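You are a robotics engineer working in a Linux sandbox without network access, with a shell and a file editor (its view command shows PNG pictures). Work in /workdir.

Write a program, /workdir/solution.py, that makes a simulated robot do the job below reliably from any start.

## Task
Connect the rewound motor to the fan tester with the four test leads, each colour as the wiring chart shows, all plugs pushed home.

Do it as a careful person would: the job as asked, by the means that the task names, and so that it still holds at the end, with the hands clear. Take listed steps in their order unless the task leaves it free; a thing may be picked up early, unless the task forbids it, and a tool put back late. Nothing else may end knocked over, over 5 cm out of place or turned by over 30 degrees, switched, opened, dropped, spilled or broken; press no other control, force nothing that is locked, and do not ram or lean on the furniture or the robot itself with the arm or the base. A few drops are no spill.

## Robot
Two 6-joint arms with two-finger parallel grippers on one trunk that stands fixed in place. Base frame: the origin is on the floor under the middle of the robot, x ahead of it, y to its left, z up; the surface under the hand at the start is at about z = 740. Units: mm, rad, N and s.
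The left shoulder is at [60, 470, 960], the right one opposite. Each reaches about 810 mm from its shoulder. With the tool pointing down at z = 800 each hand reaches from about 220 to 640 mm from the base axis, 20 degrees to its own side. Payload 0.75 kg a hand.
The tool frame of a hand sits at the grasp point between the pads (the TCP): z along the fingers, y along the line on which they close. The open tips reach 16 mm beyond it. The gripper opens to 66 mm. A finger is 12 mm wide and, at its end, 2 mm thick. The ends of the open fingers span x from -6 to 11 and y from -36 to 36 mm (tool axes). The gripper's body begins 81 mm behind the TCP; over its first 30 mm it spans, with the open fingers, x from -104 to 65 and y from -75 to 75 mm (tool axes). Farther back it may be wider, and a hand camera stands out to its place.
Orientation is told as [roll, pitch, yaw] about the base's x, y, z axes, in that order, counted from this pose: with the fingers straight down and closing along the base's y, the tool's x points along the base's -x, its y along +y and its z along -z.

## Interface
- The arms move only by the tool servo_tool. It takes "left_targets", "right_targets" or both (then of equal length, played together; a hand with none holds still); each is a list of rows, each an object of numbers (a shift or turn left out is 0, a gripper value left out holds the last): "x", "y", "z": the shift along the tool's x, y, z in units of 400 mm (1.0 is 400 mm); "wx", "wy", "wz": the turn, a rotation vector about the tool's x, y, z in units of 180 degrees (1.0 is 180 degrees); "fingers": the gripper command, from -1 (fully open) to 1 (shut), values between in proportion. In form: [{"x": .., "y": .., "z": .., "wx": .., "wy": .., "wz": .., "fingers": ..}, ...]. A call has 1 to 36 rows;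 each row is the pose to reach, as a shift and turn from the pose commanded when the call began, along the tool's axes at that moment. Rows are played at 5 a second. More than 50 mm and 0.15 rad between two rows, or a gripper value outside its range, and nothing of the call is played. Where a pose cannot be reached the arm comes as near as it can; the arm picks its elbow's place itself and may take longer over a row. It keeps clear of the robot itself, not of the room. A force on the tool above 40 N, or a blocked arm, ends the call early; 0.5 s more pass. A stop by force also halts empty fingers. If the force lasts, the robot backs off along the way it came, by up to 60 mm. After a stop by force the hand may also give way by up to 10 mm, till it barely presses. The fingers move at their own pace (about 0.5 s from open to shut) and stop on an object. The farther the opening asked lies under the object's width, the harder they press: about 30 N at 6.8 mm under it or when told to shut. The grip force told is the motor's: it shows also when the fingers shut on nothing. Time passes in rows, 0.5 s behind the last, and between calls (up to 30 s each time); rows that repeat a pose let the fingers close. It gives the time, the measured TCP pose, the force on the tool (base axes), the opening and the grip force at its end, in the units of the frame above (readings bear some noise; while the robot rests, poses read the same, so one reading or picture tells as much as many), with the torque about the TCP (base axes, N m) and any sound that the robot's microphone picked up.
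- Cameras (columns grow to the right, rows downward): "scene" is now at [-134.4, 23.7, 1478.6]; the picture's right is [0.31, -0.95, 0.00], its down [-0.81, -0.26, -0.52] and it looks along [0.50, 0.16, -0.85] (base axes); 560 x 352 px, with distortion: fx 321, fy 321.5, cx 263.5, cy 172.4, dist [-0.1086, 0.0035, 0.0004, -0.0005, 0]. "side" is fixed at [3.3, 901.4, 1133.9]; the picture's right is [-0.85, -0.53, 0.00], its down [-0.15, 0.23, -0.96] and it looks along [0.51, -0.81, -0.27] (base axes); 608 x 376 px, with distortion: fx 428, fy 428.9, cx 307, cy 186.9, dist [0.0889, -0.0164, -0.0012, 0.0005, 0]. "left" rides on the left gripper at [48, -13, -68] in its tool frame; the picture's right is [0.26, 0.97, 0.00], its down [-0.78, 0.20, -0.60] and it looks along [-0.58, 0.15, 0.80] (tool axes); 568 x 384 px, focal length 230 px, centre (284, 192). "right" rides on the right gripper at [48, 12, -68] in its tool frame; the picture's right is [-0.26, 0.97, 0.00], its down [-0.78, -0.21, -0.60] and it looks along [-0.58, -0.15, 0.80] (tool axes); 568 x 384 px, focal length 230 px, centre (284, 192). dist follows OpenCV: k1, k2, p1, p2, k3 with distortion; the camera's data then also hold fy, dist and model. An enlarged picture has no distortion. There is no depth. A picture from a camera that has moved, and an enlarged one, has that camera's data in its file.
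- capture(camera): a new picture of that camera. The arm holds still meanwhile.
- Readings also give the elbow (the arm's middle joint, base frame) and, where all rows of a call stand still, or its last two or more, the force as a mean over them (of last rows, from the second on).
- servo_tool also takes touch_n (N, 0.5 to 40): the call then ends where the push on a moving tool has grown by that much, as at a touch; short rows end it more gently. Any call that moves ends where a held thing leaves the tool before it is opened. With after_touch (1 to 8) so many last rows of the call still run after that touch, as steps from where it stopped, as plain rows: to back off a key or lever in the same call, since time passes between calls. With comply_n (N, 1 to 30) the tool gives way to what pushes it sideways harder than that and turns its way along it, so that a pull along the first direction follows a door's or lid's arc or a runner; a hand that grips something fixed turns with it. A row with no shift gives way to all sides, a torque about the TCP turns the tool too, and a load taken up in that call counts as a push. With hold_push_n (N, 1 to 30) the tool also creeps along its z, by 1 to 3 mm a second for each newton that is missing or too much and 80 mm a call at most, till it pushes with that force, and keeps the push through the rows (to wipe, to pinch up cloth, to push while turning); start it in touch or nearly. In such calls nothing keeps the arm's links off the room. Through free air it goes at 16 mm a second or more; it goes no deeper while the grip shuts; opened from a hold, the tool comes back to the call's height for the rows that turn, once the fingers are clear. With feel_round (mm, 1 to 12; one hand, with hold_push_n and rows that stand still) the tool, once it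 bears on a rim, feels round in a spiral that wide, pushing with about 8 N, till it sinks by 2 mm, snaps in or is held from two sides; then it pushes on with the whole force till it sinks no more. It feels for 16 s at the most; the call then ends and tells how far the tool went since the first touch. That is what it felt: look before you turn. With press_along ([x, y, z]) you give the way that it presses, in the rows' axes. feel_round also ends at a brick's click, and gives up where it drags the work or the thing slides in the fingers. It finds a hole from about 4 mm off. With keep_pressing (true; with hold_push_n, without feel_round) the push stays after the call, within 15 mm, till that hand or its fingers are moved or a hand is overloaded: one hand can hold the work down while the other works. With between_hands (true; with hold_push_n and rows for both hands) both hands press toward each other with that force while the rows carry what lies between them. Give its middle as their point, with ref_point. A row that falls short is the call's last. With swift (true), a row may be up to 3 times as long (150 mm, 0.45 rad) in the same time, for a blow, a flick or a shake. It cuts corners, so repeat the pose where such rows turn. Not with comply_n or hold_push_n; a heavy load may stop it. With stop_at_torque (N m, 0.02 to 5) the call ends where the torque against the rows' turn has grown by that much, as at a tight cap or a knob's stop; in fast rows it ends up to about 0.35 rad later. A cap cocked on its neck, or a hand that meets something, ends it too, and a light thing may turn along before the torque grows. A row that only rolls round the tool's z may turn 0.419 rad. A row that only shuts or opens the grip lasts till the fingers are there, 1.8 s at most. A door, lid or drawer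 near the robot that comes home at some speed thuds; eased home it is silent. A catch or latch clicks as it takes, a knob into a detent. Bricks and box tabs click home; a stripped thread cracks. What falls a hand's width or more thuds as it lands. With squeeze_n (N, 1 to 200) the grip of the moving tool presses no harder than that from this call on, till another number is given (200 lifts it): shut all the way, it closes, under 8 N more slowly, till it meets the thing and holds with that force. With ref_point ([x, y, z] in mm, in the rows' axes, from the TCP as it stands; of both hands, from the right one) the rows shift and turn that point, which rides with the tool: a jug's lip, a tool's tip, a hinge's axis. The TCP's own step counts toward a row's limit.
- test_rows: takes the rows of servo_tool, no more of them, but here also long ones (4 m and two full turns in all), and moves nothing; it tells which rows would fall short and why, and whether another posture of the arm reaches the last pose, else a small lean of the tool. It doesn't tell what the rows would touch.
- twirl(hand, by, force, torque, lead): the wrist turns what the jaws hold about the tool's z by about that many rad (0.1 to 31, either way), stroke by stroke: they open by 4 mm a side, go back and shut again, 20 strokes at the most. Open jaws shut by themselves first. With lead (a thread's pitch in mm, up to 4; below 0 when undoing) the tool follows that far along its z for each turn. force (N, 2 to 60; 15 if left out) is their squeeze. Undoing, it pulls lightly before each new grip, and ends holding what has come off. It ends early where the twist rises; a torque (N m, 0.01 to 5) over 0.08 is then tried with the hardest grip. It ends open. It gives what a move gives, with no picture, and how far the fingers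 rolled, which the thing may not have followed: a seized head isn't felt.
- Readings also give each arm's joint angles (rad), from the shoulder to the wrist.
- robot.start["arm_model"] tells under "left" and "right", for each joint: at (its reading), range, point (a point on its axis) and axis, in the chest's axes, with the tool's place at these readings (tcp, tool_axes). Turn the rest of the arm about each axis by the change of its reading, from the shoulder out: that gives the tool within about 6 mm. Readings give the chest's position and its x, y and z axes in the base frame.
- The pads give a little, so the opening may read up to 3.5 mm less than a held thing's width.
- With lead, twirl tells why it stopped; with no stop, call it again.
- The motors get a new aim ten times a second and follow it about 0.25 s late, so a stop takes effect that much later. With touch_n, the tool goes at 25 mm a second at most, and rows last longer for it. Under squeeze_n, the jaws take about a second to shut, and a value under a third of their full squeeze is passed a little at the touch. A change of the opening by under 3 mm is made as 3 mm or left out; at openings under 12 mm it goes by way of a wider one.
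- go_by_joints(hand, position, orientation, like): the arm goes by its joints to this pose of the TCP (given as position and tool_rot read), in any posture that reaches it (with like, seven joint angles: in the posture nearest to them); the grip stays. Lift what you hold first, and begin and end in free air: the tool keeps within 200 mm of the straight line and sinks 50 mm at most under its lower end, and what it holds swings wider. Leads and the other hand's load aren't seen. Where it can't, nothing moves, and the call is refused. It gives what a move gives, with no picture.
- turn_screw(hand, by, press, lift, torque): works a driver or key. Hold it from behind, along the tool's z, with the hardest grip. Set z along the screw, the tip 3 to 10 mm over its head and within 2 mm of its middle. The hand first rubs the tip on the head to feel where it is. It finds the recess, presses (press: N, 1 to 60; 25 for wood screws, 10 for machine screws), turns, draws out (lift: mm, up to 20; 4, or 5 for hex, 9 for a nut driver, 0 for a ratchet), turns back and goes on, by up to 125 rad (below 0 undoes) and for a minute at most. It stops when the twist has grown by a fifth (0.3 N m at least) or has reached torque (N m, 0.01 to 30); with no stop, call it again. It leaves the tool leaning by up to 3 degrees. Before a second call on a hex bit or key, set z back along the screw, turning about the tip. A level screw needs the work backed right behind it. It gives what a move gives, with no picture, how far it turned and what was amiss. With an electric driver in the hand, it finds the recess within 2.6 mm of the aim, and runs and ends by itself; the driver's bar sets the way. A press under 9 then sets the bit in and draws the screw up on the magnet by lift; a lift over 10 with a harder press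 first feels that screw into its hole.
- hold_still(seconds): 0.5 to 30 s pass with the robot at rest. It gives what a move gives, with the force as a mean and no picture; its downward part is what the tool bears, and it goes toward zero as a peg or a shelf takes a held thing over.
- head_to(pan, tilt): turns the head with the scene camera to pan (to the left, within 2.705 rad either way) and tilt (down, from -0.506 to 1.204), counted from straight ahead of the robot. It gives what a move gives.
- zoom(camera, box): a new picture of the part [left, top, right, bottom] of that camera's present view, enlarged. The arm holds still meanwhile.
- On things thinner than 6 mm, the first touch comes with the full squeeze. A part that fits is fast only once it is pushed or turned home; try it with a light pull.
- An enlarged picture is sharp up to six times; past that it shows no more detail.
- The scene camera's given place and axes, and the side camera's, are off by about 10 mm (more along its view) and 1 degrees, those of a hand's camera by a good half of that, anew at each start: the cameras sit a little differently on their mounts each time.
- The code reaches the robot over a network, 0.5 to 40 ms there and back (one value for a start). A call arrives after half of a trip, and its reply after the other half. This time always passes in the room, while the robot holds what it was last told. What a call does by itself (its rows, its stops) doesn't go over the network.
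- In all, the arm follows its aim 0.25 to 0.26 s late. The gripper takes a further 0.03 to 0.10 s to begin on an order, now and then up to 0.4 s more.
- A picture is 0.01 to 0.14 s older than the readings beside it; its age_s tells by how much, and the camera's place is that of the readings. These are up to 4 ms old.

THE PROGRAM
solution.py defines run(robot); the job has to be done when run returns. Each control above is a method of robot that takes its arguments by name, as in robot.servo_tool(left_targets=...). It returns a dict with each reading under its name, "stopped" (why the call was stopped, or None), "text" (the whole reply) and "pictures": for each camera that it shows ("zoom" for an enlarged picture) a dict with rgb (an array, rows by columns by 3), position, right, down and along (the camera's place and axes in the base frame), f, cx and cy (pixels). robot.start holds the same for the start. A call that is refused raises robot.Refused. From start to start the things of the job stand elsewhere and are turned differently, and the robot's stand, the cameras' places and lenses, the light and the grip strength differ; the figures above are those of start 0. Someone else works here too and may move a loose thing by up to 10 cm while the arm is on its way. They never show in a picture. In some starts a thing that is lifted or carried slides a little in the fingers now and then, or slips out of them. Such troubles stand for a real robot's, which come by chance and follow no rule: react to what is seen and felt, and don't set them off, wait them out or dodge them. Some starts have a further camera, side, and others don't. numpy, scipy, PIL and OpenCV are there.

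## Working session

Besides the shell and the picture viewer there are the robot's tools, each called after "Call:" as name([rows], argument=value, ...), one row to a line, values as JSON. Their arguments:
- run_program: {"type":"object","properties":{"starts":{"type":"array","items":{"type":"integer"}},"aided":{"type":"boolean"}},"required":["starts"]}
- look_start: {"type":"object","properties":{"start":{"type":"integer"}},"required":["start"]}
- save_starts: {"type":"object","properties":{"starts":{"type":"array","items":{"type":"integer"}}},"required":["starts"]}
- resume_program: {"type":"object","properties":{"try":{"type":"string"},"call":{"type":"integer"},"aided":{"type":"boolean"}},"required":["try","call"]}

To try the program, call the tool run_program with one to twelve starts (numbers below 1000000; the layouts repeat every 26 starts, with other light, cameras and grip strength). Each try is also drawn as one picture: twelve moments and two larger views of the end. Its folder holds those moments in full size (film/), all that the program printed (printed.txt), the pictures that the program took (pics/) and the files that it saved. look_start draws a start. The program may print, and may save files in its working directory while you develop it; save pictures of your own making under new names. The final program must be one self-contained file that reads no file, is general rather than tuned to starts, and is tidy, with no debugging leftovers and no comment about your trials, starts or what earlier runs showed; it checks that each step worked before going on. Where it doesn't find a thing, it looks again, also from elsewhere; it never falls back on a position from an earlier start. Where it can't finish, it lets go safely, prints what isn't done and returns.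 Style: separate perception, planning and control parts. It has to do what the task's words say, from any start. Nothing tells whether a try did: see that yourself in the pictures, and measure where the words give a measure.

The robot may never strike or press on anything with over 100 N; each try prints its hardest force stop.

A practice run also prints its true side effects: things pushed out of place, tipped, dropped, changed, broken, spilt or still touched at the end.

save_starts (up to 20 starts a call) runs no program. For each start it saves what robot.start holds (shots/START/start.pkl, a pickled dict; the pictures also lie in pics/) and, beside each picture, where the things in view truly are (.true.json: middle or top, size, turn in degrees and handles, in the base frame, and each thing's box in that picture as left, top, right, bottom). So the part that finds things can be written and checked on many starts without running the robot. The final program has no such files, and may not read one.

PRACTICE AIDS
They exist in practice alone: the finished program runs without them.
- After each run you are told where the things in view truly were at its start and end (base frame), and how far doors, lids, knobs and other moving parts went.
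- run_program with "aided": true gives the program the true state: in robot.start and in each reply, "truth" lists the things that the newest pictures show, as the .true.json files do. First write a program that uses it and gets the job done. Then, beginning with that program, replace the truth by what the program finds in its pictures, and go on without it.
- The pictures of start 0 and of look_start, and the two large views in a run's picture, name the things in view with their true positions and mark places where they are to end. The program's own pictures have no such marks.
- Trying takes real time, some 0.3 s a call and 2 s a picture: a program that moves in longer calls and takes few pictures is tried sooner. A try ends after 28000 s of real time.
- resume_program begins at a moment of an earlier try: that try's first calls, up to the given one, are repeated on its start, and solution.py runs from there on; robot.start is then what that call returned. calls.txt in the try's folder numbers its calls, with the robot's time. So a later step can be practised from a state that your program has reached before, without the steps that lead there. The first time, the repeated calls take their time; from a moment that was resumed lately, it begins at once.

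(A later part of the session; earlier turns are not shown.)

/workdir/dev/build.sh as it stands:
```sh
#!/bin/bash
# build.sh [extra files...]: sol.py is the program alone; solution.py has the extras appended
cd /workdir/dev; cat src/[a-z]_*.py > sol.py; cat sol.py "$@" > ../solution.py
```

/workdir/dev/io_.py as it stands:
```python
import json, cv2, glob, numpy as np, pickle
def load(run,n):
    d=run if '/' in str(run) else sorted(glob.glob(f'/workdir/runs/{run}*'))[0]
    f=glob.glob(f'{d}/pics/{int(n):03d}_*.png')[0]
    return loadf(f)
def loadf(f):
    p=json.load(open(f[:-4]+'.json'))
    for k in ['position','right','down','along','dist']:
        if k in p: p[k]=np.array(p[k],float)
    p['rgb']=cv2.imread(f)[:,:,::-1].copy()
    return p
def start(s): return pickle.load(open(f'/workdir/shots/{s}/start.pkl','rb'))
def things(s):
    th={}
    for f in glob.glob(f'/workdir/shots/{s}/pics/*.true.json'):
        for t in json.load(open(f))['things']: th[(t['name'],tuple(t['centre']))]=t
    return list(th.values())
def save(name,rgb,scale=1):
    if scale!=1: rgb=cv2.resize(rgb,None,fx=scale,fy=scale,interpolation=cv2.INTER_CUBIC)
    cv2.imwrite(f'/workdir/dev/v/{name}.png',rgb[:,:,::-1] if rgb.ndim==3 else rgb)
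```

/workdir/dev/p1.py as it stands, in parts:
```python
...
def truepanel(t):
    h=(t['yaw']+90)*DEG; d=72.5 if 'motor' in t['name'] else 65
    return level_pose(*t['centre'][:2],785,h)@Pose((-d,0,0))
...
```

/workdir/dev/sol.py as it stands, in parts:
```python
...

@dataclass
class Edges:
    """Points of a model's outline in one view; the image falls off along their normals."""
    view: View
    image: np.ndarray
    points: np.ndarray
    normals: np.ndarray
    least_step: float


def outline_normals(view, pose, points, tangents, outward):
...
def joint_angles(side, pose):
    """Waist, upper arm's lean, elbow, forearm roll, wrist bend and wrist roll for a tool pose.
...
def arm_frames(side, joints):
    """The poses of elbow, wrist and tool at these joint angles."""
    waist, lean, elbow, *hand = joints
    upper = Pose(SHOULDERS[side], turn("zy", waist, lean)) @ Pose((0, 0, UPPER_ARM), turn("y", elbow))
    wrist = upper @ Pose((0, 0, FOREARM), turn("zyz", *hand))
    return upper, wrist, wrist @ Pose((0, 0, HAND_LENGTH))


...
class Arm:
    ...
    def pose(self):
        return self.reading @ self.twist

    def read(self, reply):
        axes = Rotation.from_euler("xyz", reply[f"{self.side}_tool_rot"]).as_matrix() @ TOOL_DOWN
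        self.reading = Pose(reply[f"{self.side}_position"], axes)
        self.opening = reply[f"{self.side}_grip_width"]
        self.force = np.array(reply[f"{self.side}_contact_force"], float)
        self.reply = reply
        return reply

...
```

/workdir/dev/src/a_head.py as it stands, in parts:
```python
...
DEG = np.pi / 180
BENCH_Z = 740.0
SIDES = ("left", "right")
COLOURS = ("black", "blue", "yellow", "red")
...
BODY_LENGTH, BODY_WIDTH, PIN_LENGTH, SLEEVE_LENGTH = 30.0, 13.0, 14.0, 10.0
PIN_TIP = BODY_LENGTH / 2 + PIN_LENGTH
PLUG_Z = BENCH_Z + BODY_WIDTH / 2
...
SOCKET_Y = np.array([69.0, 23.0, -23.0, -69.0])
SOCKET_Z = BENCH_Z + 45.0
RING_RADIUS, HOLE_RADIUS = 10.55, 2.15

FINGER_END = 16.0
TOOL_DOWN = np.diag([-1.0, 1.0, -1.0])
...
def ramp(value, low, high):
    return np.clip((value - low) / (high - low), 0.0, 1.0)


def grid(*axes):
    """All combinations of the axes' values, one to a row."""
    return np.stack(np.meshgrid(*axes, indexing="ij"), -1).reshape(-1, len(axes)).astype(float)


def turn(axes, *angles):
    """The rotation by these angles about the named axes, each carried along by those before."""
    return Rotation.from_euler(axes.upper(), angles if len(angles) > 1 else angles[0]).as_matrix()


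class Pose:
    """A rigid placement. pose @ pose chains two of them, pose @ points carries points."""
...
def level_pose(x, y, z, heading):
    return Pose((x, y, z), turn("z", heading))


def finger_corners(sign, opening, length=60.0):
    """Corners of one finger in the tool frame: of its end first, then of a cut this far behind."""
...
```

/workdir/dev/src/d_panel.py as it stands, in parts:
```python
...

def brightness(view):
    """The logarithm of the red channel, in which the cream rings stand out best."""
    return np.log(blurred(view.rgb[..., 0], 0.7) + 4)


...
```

View /workdir/dev/v/m.png

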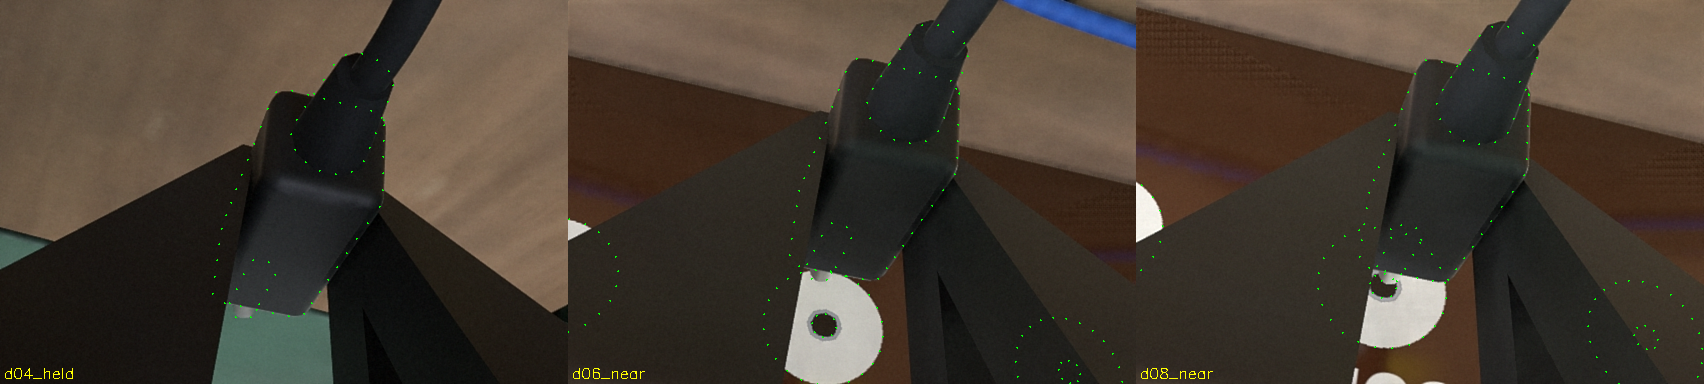

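```bash
cd /workdir/dev; sed -i 's/SOCKET_Z = BENCH_Z + 45.0/SOCKET_Z = BENCH_Z + 48.5/' src/a_head.py
cat > src/i_plan.py <<'EOF'

# =================================================================================================
# Planning: grasps, approaches and routes
# =================================================================================================

JAW_GAP = 26.0
HOVER = 70.0
TILTS = np.array([20, 25, 30, 15, 35]) * DEG
ROLLS = np.arange(-40, 41, 5) * DEG


@dataclass
class Box:
    """An obstacle, by its lowest and highest corner in a pose's frame."""
    pose: Pose
    low: tuple
    high: tuple

    @property
    def corners(self):
        return self.pose @ grid(*zip(self.low, self.high))

    def distance(self, points):
        local = self.pose.inverse @ points
        return np.linalg.norm(np.maximum(np.maximum(self.low - local, local - self.high), 0), axis=-1).min()


ROBOT_DECK = Box(Pose(), (-400, -700, 0), (172, 700, 833))


def obstacles(panels):
    """The robot's deck, the instruments and the plugs that stand in them."""
    boxes, foot = [ROBOT_DECK], BENCH_Z - SOCKET_Z
    for panel in panels:
        boxes += [Box(panel.pose, (near, -half, foot), (far, half, foot + top))
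                  for near, far, half, top in INSTRUMENT_BLOCKS[panel.name]]
        boxes += [Box(panel.pose, (-42, SOCKET_Y[k] - 7, -7), (0, SOCKET_Y[k] + 7, 7)) for k in panel.plugs]
    return boxes


def block(low, high):
    """Points that fill a box, about 14 mm apart."""
    return grid(*[np.linspace(a, b, int((b - a) / 14) + 2) for a, b in zip(low, high)])


def hand_points(side):
    """Points that fill the fingers, and the rest of a hand with its cameras, in the tool frame."""
    fingers = [finger_corners(sign, JAW_GAP, back) for sign in (1, -1) for back in range(15, 100, 14)]
    camera = Pose((48, -13 if side == "left" else 13, -68), turn("y", -37 * DEG))
    body = [block((-36, -76, -112), (36, 76, -81)), block((-104, -24, -140), (65, 24, -94)),
            block((-32, -32, -225), (32, 32, -112)), camera @ block((-22, -26, -28), (22, 26, 2))]
    return np.concatenate(fingers), np.concatenate(body)


HAND_POINTS = {side: hand_points(side) for side in SIDES}


def clearance(side, tool, boxes):
    """How far the hand and forearm keep from the boxes and from what lies on the bench.

    The fingers, which the camera guides, count as farther off than they are.
    """
    elbow, wrist, _ = arm_frames(side, joint_angles(side, tool))
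    forearm = np.linspace(wrist.position, elbow.position, 12)
    fingers, body = (tool @ points for points in HAND_POINTS[side])
    return min(body[:, 2].min() - BENCH_Z - 6,
               *(min(box.distance(fingers) + 8, box.distance(body), box.distance(forearm) - 35) for box in boxes))


def strain(side, tool):
    """0 for a pose well within the arm's joint ranges, rising to infinity at their ends."""
    waist, lean, elbow, forearm_roll, bend, wrist_roll = joint_angles(side, tool)
    room = np.array([elbow - 0.33, 1.39 - lean, 2.8 - elbow, bend - 0.15, 2.15 - bend,
                     2.4 - abs(forearm_roll), 2.98 - abs(wrist_roll), 1.9 - abs(waist)])
    return np.inf if room.min() < 0 else (ramp(-room, -0.3, 0) ** 2).sum() * 3


def risk(side, tools, boxes):
    """The cost of working at these tool poses: infinite if one can't be reached or collides."""
    cost = max(strain(side, tool) for tool in tools)
    if cost == np.inf:
        return cost
    gap = min(clearance(side, tool, boxes) for tool in tools)
    return np.inf if gap < 5 else cost + 8 * ramp(-gap, -26, -5) ** 2


@dataclass
class Grasp:
    """How a hand takes a lying plug: leaning back over the cable (tilt) and aside (roll)."""
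    side: str
    tilt: float
    roll: float = 0.0
    skew: float = 0.0

    def tool(self, plug, above=0.0):
        """The tool's pose with the open fingers astride the plug, or this far above that."""
        tips = (-1.0, 0, above - 3.0 + JAW_GAP / 2 * abs(np.sin(self.roll)))
        lean = turn("zxy", self.skew, self.roll, -self.tilt) @ TOOL_DOWN
        return plug @ Pose(tips, lean) @ Pose((0, 0, -FINGER_END))

    @property
    def held(self):
        """The plug's pose in the tool frame once the fingers have closed and squared it up."""
        return Grasp(self.side, self.tilt).tool(Pose()).inverse


def facing(panel_pose, socket, roll, gap, above=0.0):
    """The pose of a plug that points at a socket with its tip this gap before the face."""
    return panel_pose @ Pose((-PIN_TIP - gap, SOCKET_Y[socket], above), turn("x", roll))


def lookout(panel_pose, socket, roll):
    """The pose of a held plug from which the hand's camera sees the whole row of sockets."""
    return facing(panel_pose, socket, roll, 40.0, 95.0)


def plan_insertion(side, held, panel, socket, boxes):
    """The best roll about the pin for bringing a plug so held into a socket: (cost, roll)."""
    options = []
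    for roll in ROLLS:
        plugs = [facing(panel.pose, socket, roll, gap) for gap in (-PIN_LENGTH - 3, 15)]
        tools = [plug @ held.inverse for plug in plugs + [lookout(panel.pose, socket, roll)]]
        options.append((risk(side, tools, boxes) + (roll / (30 * DEG)) ** 2, roll))
    return min(options)


def plan_grasp(side, tilt, plug, boxes):
    """The best way for a hand to take a lying plug at this tilt: (cost, grasp)."""
    options = []
    for roll, skew in grid(ROLLS, np.array([0, -15, 15, -30, 30]) * DEG):
        cost = (roll / (20 * DEG)) ** 2 + (skew / (14 * DEG)) ** 2
        if not options or cost < min(option[0] for option in options):
            grasp = Grasp(side, tilt, roll, skew)
            options.append((cost + risk(side, [grasp.tool(plug, up) for up in (0, 35, HOVER)], boxes), grasp))
    return min(options, key=lambda option: option[0])


def plan_connection(plug, panel, socket, boxes):
    """The grasps with which a plug can be brought straight into a socket, best first."""
    options = []
    for side, tilt in itertools.product(SIDES, TILTS):
        cost, roll = plan_insertion(side, Grasp(side, tilt).held, panel, socket, boxes)
        if cost < np.inf:
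            grasp_cost, grasp = plan_grasp(side, tilt, plug, boxes)
            options.append((cost + grasp_cost + ((tilt - TILTS[0]) / (8 * DEG)) ** 2, grasp, cost, roll))
    return sorted((option for option in options if option[0] < np.inf), key=lambda option: option[0])
EOF
python3 - <<'EOF'
s=open('src/a_head.py').read()
s=s.replace("FINGER_END = 16.0","""# The instruments behind their panels, as blocks: from x, to x, half width, height over the bench.
INSTRUMENT_BLOCKS = {"motor": ((0, 30, 100, 86), (30, 145, 100, 130)), "tester": ((0, 130, 105, 150),)}

FINGER_END = 16.0""")
open('src/a_head.py','w').write(s)
s=open('src/d_panel.py').read()
s=s.replace('def brightness(view):','''@dataclass
class Panel:
    """An instrument's socket panel: its pose, its print, and the colours plugged in, by socket."""
    name: str
    pose: Pose
    pattern: np.ndarray
    plugs: dict = field(default_factory=dict)


def brightness(view):''')
open('src/d_panel.py','w').write(s)
EOF
./build.sh; cat > t4.py <<'EOF'
from io_ import *; from sol import *; from t2 import truepanel
import re,time
np.set_printoptions(precision=0,suppress=True,linewidth=200)
def layout(s):
    T=things(s); P={}
    for f in glob.glob(f'/workdir/runs/*_start{s}/*.txt'): pass
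    for t in T:
        if t['name'] in('rewound motor','fan tester'):
            p=truepanel(t); p.position[2]=SOCKET_Z; n=t['name'].split()[1]; P[n]=Panel(n,p,None)
    L={}
    for c in COLOURS:
        lead=[t for t in T if t['name']==c+' test lead']; L[c]=[]
        for t in T:
            if t['name']==c+' test plug':
                ce=np.array(t['centre']); h=np.pi/2*np.sign(ce[1]-100)
                if lead:
                    k=min(np.array(lead[0]['corners']),key=lambda k:np.linalg.norm(k-ce))
                    if np.linalg.norm(k-ce)<35: h=np.arctan2(*(ce-k)[1::-1])
                if all(np.linalg.norm(ce-p.position)>5 for p in L[c]): L[c].append(level_pose(*ce[:2],PLUG_Z,h))
    return P,L
W={'black':(1,0),'blue':(2,1),'yellow':(3,2),'red':(0,3)}
if __name__=='__main__':
  for s in range(20):
    P,L=layout(s); t0=time.time(); o=[]
    for c in COLOURS:
        for n,k in zip(('motor','tester'),W[c]):
            pl=[p for p in L[c] if (p.position[1]>100)==(n=='motor')]
            if n not in P or not pl: o.append('?'); continue
            r=plan_connection(pl[0],P[n],k,obstacles(P.values())); P[n].plugs[k]=c
            if not r: o.append(f'NONE{c[:3]}{pl[0].position[:2]}h{pl[0].heading/DEG:.0f}'); continue
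            cost,g,ic,roll=r[0]
            o.append(f'{g.side[0]}{cost:.1f}'+(f'[t{g.tilt/DEG:.0f} r{g.roll/DEG:.0f} s{g.skew/DEG:.0f} i{roll/DEG:.0f}]' if cost>3 else ''))
    print(s,*o,f'{time.time()-t0:.0f}s')
EOF
python3 t4.py
```

```text
0 l1.7 l2.3 l5.7[t15 r-20 s-15 i0] l9.5[t25 r30 s0 i0] l1.7 l5.8[t25 r25 s0 i-10] l1.7 r2.6 4s
1 l1.7 r2.2 l2.6 r2.1 l4.4[t20 r0 s0 i-25] r2.3 l1.8 r2.1 4s
2 l1.7 l2.1 l6.6[t20 r-10 s-30 i0] r5.4[t25 r25 s15 i10] l2.3 r2.1 l1.8 r2.1 4s
3 l1.7 r10.4[t30 r25 s15 i15] l5.3[t20 r-25 s-15 i0] r2.9 l1.7 r2.1 l1.7 r2.1 3s
4 ? l9.9[t25 r30 s-15 i0] ? r21.7[t35 r25 s30 i30] ? l2.5 ? r3.3[t25 r10 s0 i15] 1s
5 l2.0 r2.1 l1.7 r3.3[t25 r20 s0 i0] l1.7 r2.5 l1.7 r2.1 4s
6 ? l7.0[t25 r25 s15 i-10] ? r12.6[t25 r30 s30 i5] ? r2.2 ? r3.5[t25 r10 s15 i0] 1s
7 l3.1[t20 r20 s0 i0] r2.1 l2.4 r2.7 l1.7 r4.9[t25 r-20 s-15 i0] l1.7 r2.1 5s
8 l1.7 r5.1[t30 r-5 s0 i15] l2.9 r2.9 l2.5 r3.4[t25 r-20 s0 i0] l1.7 r4.4[t25 r15 s15 i0] 5s
9 l1.8 r2.1 l3.0 r6.8[t20 r20 s15 i0] l3.8[t20 r25 s0 i0] r3.8[t25 r-15 s-15 i0] l1.7 r2.1 5s
10 l1.7 r4.7[t30 r0 s0 i15] l4.9[t20 r-15 s-15 i0] r9.4[t25 r30 s30 i10] l2.0 r2.2 l2.0 r2.1 4s
11 l1.7 r5.3[t30 r0 s0 i15] l5.8[t15 r-20 s-15 i0] r2.6 l1.7 r2.3 l1.8 r2.1 4s
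12 l1.7 r2.1 l4.7[t20 r-20 s-15 i-5] r16.2[t20 r40 s30 i0] l3.7[t20 r0 s0 i-25] r2.1 l1.7 r3.5[t25 r10 s15 i0] 4s
13 l1.7 r3.5[t25 r5 s0 i10] l4.4[t20 r-20 s-15 i0] r6.3[t25 r25 s15 i5] l1.7 r2.1 l1.7 r2.1 4s
14 l1.7 r3.1[t25 r-5 s0 i10] l2.0 r2.2 l1.8 r2.3 l1.7 r2.2 4s
15 l1.8 r2.4 l2.0 r7.5[t25 r25 s15 i0] l1.7 r2.4 l1.7 r2.1 4s
16 l1.7 r8.0[t30 r20 s15 i20] l2.0 r2.7 l2.3 r3.4[t25 r-20 s0 i5] l8.8[t15 r-40 s0 i0] r2.1 5s
17 ? l2.7 ? r8.8[t30 r30 s15 i15] ? r2.3 ? r2.1 1s
18 l1.7 r2.2 l7.4[t15 r-25 s-15 i0] r6.1[t25 r25 s15 i0] l2.0 r2.1 l2.3 r2.1 4s
19 l1.7 l5.5[t25 r20 s0 i0] l3.1[t20 r-10 s-15 i0] r7.1[t30 r10 s0 i20] l2.8 l4.3[t30 r0 s0 i-15] l1.7 r4.4[t25 r15 s15 i10] 3s
```

```bash
cd /workdir/dev; ls -la . src; cat src/a_head.py src/b_view.py
```

```text
.:
total 144
drwxr-xr-x 4 agent agent  4096 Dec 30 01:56 .
drwxr-xr-x 7 agent agent  4096 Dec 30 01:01 ..
-rw-r--r-- 1 agent agent  2337 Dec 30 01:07 base.py
-rwxr-xr-x 1 agent agent   185 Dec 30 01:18 build.sh
-rw-r--r-- 1 agent agent  1438 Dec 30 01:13 col.py
-rw-r--r-- 1 agent agent   431 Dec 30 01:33 dm.py
-rw-r--r-- 1 agent agent   884 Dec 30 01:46 e1.py
-rw-r--r-- 1 agent agent   887 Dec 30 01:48 e2.py
-rw-r--r-- 1 agent agent   638 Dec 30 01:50 e3.py
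-rw-r--r-- 1 agent agent   633 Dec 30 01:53 e4.py
-rw-r--r-- 1 agent agent   668 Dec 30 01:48 ehead.py
-rw-r--r-- 1 agent agent  3550 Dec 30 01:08 fing.py
-rw-r--r-- 1 agent agent   877 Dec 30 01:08 fing2.py
-rw-r--r-- 1 agent agent  1606 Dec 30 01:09 fing3.py
-rw-r--r-- 1 agent agent  1836 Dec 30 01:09 fing4.py
-rw-r--r-- 1 agent agent   904 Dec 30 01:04 io_.py
-rw-r--r-- 1 agent agent  1151 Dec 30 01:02 mont.py
-rw-r--r-- 1 agent agent  6554 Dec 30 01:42 p1.py
-rw-r--r-- 1 agent agent   768 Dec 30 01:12 reach.py
-rw-r--r-- 1 agent agent 38060 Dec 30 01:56 sol.py
drwxr-xr-x 2 agent agent  4096 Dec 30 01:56 src
-rw-r--r-- 1 agent agent  1237 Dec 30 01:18 t1.py
-rw-r--r-- 1 agent agent   976 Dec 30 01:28 t2.py
-rw-r--r-- 1 agent agent  1219 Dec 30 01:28 t3.py
-rw-r--r-- 1 agent agent  1704 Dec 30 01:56 t4.py
drwxr-xr-x 2 agent agent  4096 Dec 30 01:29 v

src:
total 64
drwxr-xr-x 2 agent agent 4096 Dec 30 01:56 .
drwxr-xr-x 4 agent agent 4096 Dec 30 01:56 ..
-rw-r--r-- 1 agent agent 4803 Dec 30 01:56 a_head.py
-rw-r--r-- 1 agent agent 9677 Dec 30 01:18 b_view.py
-rw-r--r-- 1 agent agent 5840 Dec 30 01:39 c_plug.py
-rw-r--r-- 1 agent agent 4540 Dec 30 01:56 d_panel.py
-rw-r--r-- 1 agent agent 2016 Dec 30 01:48 h_kin.py
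-rw-r--r-- 1 agent agent 6291 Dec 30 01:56 i_plan.py
-rw-r--r-- 1 agent agent 4893 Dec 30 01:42 m_arm.py
"""Connect the rewound motor to the fan tester with the four test leads.

The head camera finds the two socket panels and the plugs and reads the wiring chart. Each plug
is then taken from the bench by a tilted hand, lined up with its socket by that hand's camera,
pushed home and checked. Units: mm, rad, N. Poses are in the base frame unless told otherwise.
"""
import itertools
from dataclasses import dataclass, field

import cv2
import numpy as np
from scipy import ndimage
from scipy.spatial.transform import Rotation

# =================================================================================================
# Geometry and the shapes of things
# =================================================================================================

DEG = np.pi / 180
BENCH_Z = 740.0
SIDES = ("left", "right")
COLOURS = ("black", "blue", "yellow", "red")

# A plug's frame: origin in the middle of its square body, x toward the pin, z up.
BODY_LENGTH, BODY_WIDTH, PIN_LENGTH, SLEEVE_LENGTH = 30.0, 13.0, 14.0, 10.0
PIN_TIP = BODY_LENGTH / 2 + PIN_LENGTH
PLUG_Z = BENCH_Z + BODY_WIDTH / 2

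# A panel's frame: origin on its face amid the sockets, x into the panel, y to the left, z up.
SOCKET_Y = np.array([69.0, 23.0, -23.0, -69.0])
SOCKET_Z = BENCH_Z + 48.5
RING_RADIUS, HOLE_RADIUS = 10.55, 2.15

# The instruments behind their panels, as blocks: from x, to x, half width, height over the bench.
INSTRUMENT_BLOCKS = {"motor": ((0, 30, 100, 86), (30, 145, 100, 130)), "tester": ((0, 130, 105, 150),)}

FINGER_END = 16.0
TOOL_DOWN = np.diag([-1.0, 1.0, -1.0])


def unit(vector):
    vector = np.asarray(vector, float)
    return vector / np.maximum(np.linalg.norm(vector, axis=-1, keepdims=True), 1e-9)


def wrapped(angle):
    return (angle + np.pi) % (2 * np.pi) - np.pi


def ramp(value, low, high):
    return np.clip((value - low) / (high - low), 0.0, 1.0)


def grid(*axes):
    """All combinations of the axes' values, one to a row."""
    return np.stack(np.meshgrid(*axes, indexing="ij"), -1).reshape(-1, len(axes)).astype(float)


def turn(axes, *angles):
    """The rotation by these angles about the named axes, each carried along by those before."""
    return Rotation.from_euler(axes.upper(), angles if len(angles) > 1 else angles[0]).as_matrix()


class Pose:
    """A rigid placement. pose @ pose chains two of them, pose @ points carries points."""

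    def __init__(self, position=(0, 0, 0), axes=None):
        self.position = np.array(position, float)
        self.axes = np.eye(3) if axes is None else np.array(axes, float)

    def __matmul__(self, other):
        if isinstance(other, Pose):
            return Pose(self @ other.position, self.axes @ other.axes)
        return np.asarray(other, float) @ self.axes.T + self.position

    @property
    def inverse(self):
        return Pose(-self.position @ self.axes, self.axes.T)

    @property
    def heading(self):
        return np.arctan2(self.axes[1, 0], self.axes[0, 0])

    def shifted(self, shift):
        """This pose, moved along the axes that it is given in."""
        return Pose(self.position + shift, self.axes)

    def stepped(self, step):
        """This pose, moved by a shift and a rotation vector in its own axes."""
        return self @ Pose(step[:3], Rotation.from_rotvec(step[3:]).as_matrix())

    def step_to(self, other):
        gap = self.inverse @ other
        return np.r_[gap.position, Rotation.from_matrix(gap.axes).as_rotvec()]


def level_pose(x, y, z, heading):
    return Pose((x, y, z), turn("z", heading))


def finger_corners(sign, opening, length=60.0):
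    """Corners of one finger in the tool frame: of its end first, then of a cut this far behind."""
    corners = []
    for back in (0.0, length):
        inner, outer = opening / 2 + 0.09 * back, opening / 2 + 1.4 + 0.442 * back
        near, far = 5.06 + 0.217 * back, -5.06 - 0.316 * back
        corners += [(x, sign * y, FINGER_END - back)
                    for x, y in ((near, inner), (far, inner), (far, outer), (near, outer))]
    return np.array(corners)


def rounded_body(radius=1.5):
    """Points on the eight rounded corners of a plug's body."""
    half = np.array([BODY_LENGTH, BODY_WIDTH, BODY_WIDTH]) / 2 - radius
    octant = unit(grid(*[range(4)] * 3)[1:]) * radius + half
    return (grid(*[(-1, 1)] * 3)[:, None] * octant).reshape(-1, 3)


def turned_part(*cuts):
    """Points on circles about the x axis, each given as (x, radius)."""
    angle = np.linspace(0, 2 * np.pi, 24, endpoint=False)
    return np.array([(x, r * np.cos(a), r * np.sin(a)) for x, r in cuts for a in angle])


PLUG_BODY = rounded_body()
PLUG_PIN = turned_part((BODY_LENGTH / 2, 2.0), (PIN_TIP - 2, 2.0), (PIN_TIP, 0.5))
PLUG_SLEEVE = turned_part((-BODY_LENGTH / 2, 4.2), (-BODY_LENGTH / 2 - SLEEVE_LENGTH, 3.0))


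# =================================================================================================
# Perception: pictures and outline fitting
# =================================================================================================

class View:
    """A picture with its camera's pose (x right, y down, z along the view)."""

    def __init__(self, picture, camera=None, tool=None, opening=None):
        self.rgb = np.asarray(picture["rgb"], np.float32)
        axes = np.stack([picture["right"], picture["down"], picture["along"]], 1)
        self.camera = camera or Pose(picture["position"], Rotation.from_matrix(axes).as_matrix())
        self.focal = np.array([picture["f"], picture.get("fy") or picture["f"]])
        self.centre = np.array([picture["cx"], picture["cy"]]) - 0.5
        self.bulge = 0.0 if picture.get("dist") is None else picture["dist"][0]
        self.size = np.array(self.rgb.shape[1::-1])
        self.tool = tool
        self.clear = np.ones(self.rgb.shape[:2], np.float32)
        if opening is not None:
            for sign in (1, -1):
                self.hide(tool @ finger_corners(sign, opening, 72.0), 0.3)

    def project(self, points):
        local = self.camera.inverse @ points
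        flat = local[..., :2] / np.maximum(local[..., 2:], 1.0)
        if self.bulge:
            flat = flat * (1 + self.bulge * np.minimum((flat ** 2).sum(-1, keepdims=True), 2.0))
        return flat * self.focal + self.centre

    def rays(self, pixels):
        flat = (np.asarray(pixels, float) - self.centre) / self.focal
        return np.concatenate([flat, np.ones_like(flat[..., :1])], -1) @ self.camera.axes.T

    def on_plane(self, pixels, plane, axis):
        """Where the pixels' rays meet the plane across this axis of a pose, in that pose's frame."""
        origin, rays = plane.inverse @ self.camera.position, self.rays(pixels) @ plane.axes
        return origin - rays * (origin[axis] / rays[..., axis:axis + 1])

    def scale_at(self, point):
        """Pixels to a millimetre at this point."""
        return self.focal[0] / max((self.camera.inverse @ point)[2], 1.0)

    def silhouette(self, points, margin=0.0):
        """Mask of the convex shape spanned by the points, grown by a margin in mm."""
        mask = np.zeros(self.clear.shape, np.uint8)
        hull = np.round(cv2.convexHull(self.project(points).astype(np.float32)) * 8).astype(np.int32)
        cv2.fillConvexPoly(mask, hull, 1, shift=3)
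        if margin:
            width = 2 * round(margin * self.scale_at(points.mean(0))) + 1
            cv2.polylines(mask, [hull], True, 1, min(width, 99), shift=3)
        return mask.astype(np.float32)

    def hide(self, points, margin):
        """Mark what the convex shape covers as not to be relied on."""
        self.clear *= 1 - self.silhouette(points, margin)

    def warp(self, image, points):
        """The image at a two-dimensional array of points; 0 outside the picture."""
        return sample(image, self.project(points))


def sample(image, pixels):
    """The image between its pixels, at an array of places of any shape; 0 outside."""
    places = np.asarray(pixels, np.float32).reshape(-1, 2)
    count = len(places)
    places = np.pad(places, ((0, -count % 512), (0, 0))).reshape(-1, 512, 2)
    if not count:
        return np.zeros(np.shape(pixels)[:-1] + image.shape[2:], np.float32)
    values = cv2.remap(image, np.clip(places, -1e4, 1e4), None, cv2.INTER_LINEAR)
    return values.reshape((-1,) + image.shape[2:])[:count].reshape(np.shape(pixels)[:-1] + image.shape[2:])


def blurred(image, sigma):
    return cv2.GaussianBlur(image, (0, 0), sigma)


@dataclass
class Edges:
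    """Points of a model's outline in one view; the image falls off along their normals."""
    view: View
    image: np.ndarray
    points: np.ndarray
    normals: np.ndarray
    least_step: float


def outline_normals(view, pose, points, tangents, outward):
    """Unit normals, in the picture, of an outline with these tangents and outward directions."""
    here = view.project(pose @ points)
    along = unit(view.project(pose @ (points + 0.01 * tangents)) - here)
    normals = along[:, ::-1] * (1, -1)
    side = ((view.project(pose @ (points + 0.01 * outward)) - here) * normals).sum(1)
    return normals * np.sign(side)[:, None]


def convex_outline(view, pose, cloud, spacing):
    """Evenly spread points of a convex shape's outline, with their normals in the picture."""
    pixels = view.project(pose @ cloud)
    order = cv2.convexHull(pixels.astype(np.float32), returnPoints=False)[:, 0]
    order = np.r_[order, order[0]]
    sides = np.diff(pixels[order], axis=0)
    run = np.r_[0, np.cumsum(np.linalg.norm(sides, axis=1))]
    at = np.arange(0, run[-1], max(spacing * view.scale_at(pose.position), 1.5))
    points = np.stack([np.interp(at, run, cloud[order, axis]) for axis in range(3)], 1)
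    normals = unit(sides[np.searchsorted(run, at, "right") - 1])[:, ::-1] * (1, -1)
    side = ((view.project(pose @ points) - pixels.mean(0)) * normals).sum(1)
    return points, normals * np.sign(side)[:, None]


def search_edges(edges, pose, reach):
    """For each outline point the sharpest fall of the image within reach (mm) along its normal.

    Returns the pixels found, whether each point can be seen, and whether it showed an edge.
    """
    view = edges.view
    half = max(2.5, reach * view.scale_at(pose @ edges.points.mean(0)))
    offsets = np.arange(-np.ceil(half) - 2, np.ceil(half) + 2.1, 0.5)
    start = view.project(pose @ edges.points)
    lines = start[:, None] + offsets[:, None] * edges.normals[:, None]
    across = edges.normals[:, None, ::-1] * (1, -1)
    profile = sum(sample(edges.image, lines + k * across) for k in (-1, 0, 1)) / 3
    usable = ndimage.minimum_filter1d(sample(view.clear, lines), 7, axis=1) > 0.9
    fall = -ndimage.gaussian_filter1d(profile, 1.8, axis=1, order=1, mode="nearest") * 6
    fall = np.where(usable, fall, 0.0)
    best = (fall * (1 - 0.3 * (offsets / half) ** 2))[:, 3:-3].argmax(1) + 3
    rows = np.arange(len(best))
    before, peak, after = (fall[rows, best + k] for k in (-1, 0, 1))
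    between = np.clip((before - after) / np.minimum(2 * (before - 2 * peak + after), -1e-9), -1, 1)
    found = start + (offsets[best] + 0.5 * between)[:, None] * edges.normals
    good = (peak > edges.least_step) & usable[rows, best - 1] & usable[rows, best + 1]
    return found, usable[:, len(offsets) // 2], good


@dataclass
class Fit:
    """A fitted pose, the share of the visible outline that agrees with it, and how much did."""
    pose: Pose
    share: float
    count: int


def fit_outline(outline, guess, spread, reaches, prior=None, tolerance=0.35):
    """Move a model till its outline lies on the pictures' edges.

    outline(pose) gives a list of Edges. spread is the doubt (mm, rad) in the prior pose along its
    own axes. The search narrows through the reaches (mm); tolerance (mm) is what counts as agreeing.
    """
    pose, prior, stiffness = guess, prior or guess, 1 / np.asarray(spread, float)
    visible, agreeing = 0, 0
    for reach in reaches:
        matches, visible = [], 0
        for edges in outline(pose):
            if len(edges.points):
                found, seen, good = search_edges(edges, pose, reach)
                visible += (seen | good).sum()
                scale = edges.view.scale_at(pose @ edges.points.mean(0))
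                matches.append((edges.view, edges.points[good], found[good], edges.normals[good] / scale))
        if sum(len(match[1]) for match in matches) < 6:
            return Fit(pose, 0.0, 0)

        def misses(trial):
            return np.concatenate([((view.project(trial @ points) - found) * normals).sum(1)
                                   for view, points, found, normals in matches])

        for narrowing in (1.0, 0.5, 0.25, 0.15):
            miss = misses(pose)
            slopes = np.stack([misses(pose.stepped(s)) - miss for s in np.eye(6) * 1e-4], 1) / 1e-4
            width = max(reach * narrowing, 0.4 * tolerance)
            weight = 1 / (1 + (miss / width) ** 2) / (width + tolerance)
            step = np.linalg.lstsq(np.r_[slopes * weight[:, None], np.diag(stiffness)],
                                   np.r_[-miss * weight, pose.step_to(prior) * stiffness], rcond=None)[0]
            pose = pose.stepped(step)
        agreeing = int((np.abs(misses(pose)) < tolerance).sum())
    return Fit(pose, agreeing / max(visible, 1), agreeing)


def calibrate_hand_camera(picture, tool, opening):
    """The hand camera's true pose in the tool frame, from the outline of the open fingers."""
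    view = View(picture)
    stated = tool.inverse @ view.camera
    darkness = -blurred(view.rgb.max(2), 0.7)
    points, tangents, outward = [], [], []
    for sign in (1, -1):
        corners = finger_corners(sign, opening, 1.0)
        for first, second, length, count, out in ((3, 7, 32, 14, (1, sign, 0)), (1, 5, 50, 14, (-1, 0, 0)),
                                                  (0, 1, 1, 6, (0, 0, 1))):
            run = (corners[second] - corners[first]) * length
            points += [corners[first] + run * part for part in np.linspace(0.12, 0.9, count)]
            tangents += [unit(run)] * count
            outward += [out] * count
    points, tangents, outward = np.array(points), np.array(tangents), np.array(outward, float)

    def outline(pose):
        return [Edges(view, darkness, points, outline_normals(view, pose, points, tangents, outward), 10.0)]

    fit = fit_outline(outline, tool, (6, 6, 6, 0.012, 0.012, 0.012), (12, 8, 4, 2, 1, 1), tolerance=0.2)
    return fit.pose.inverse @ tool @ stated, fit.share
```

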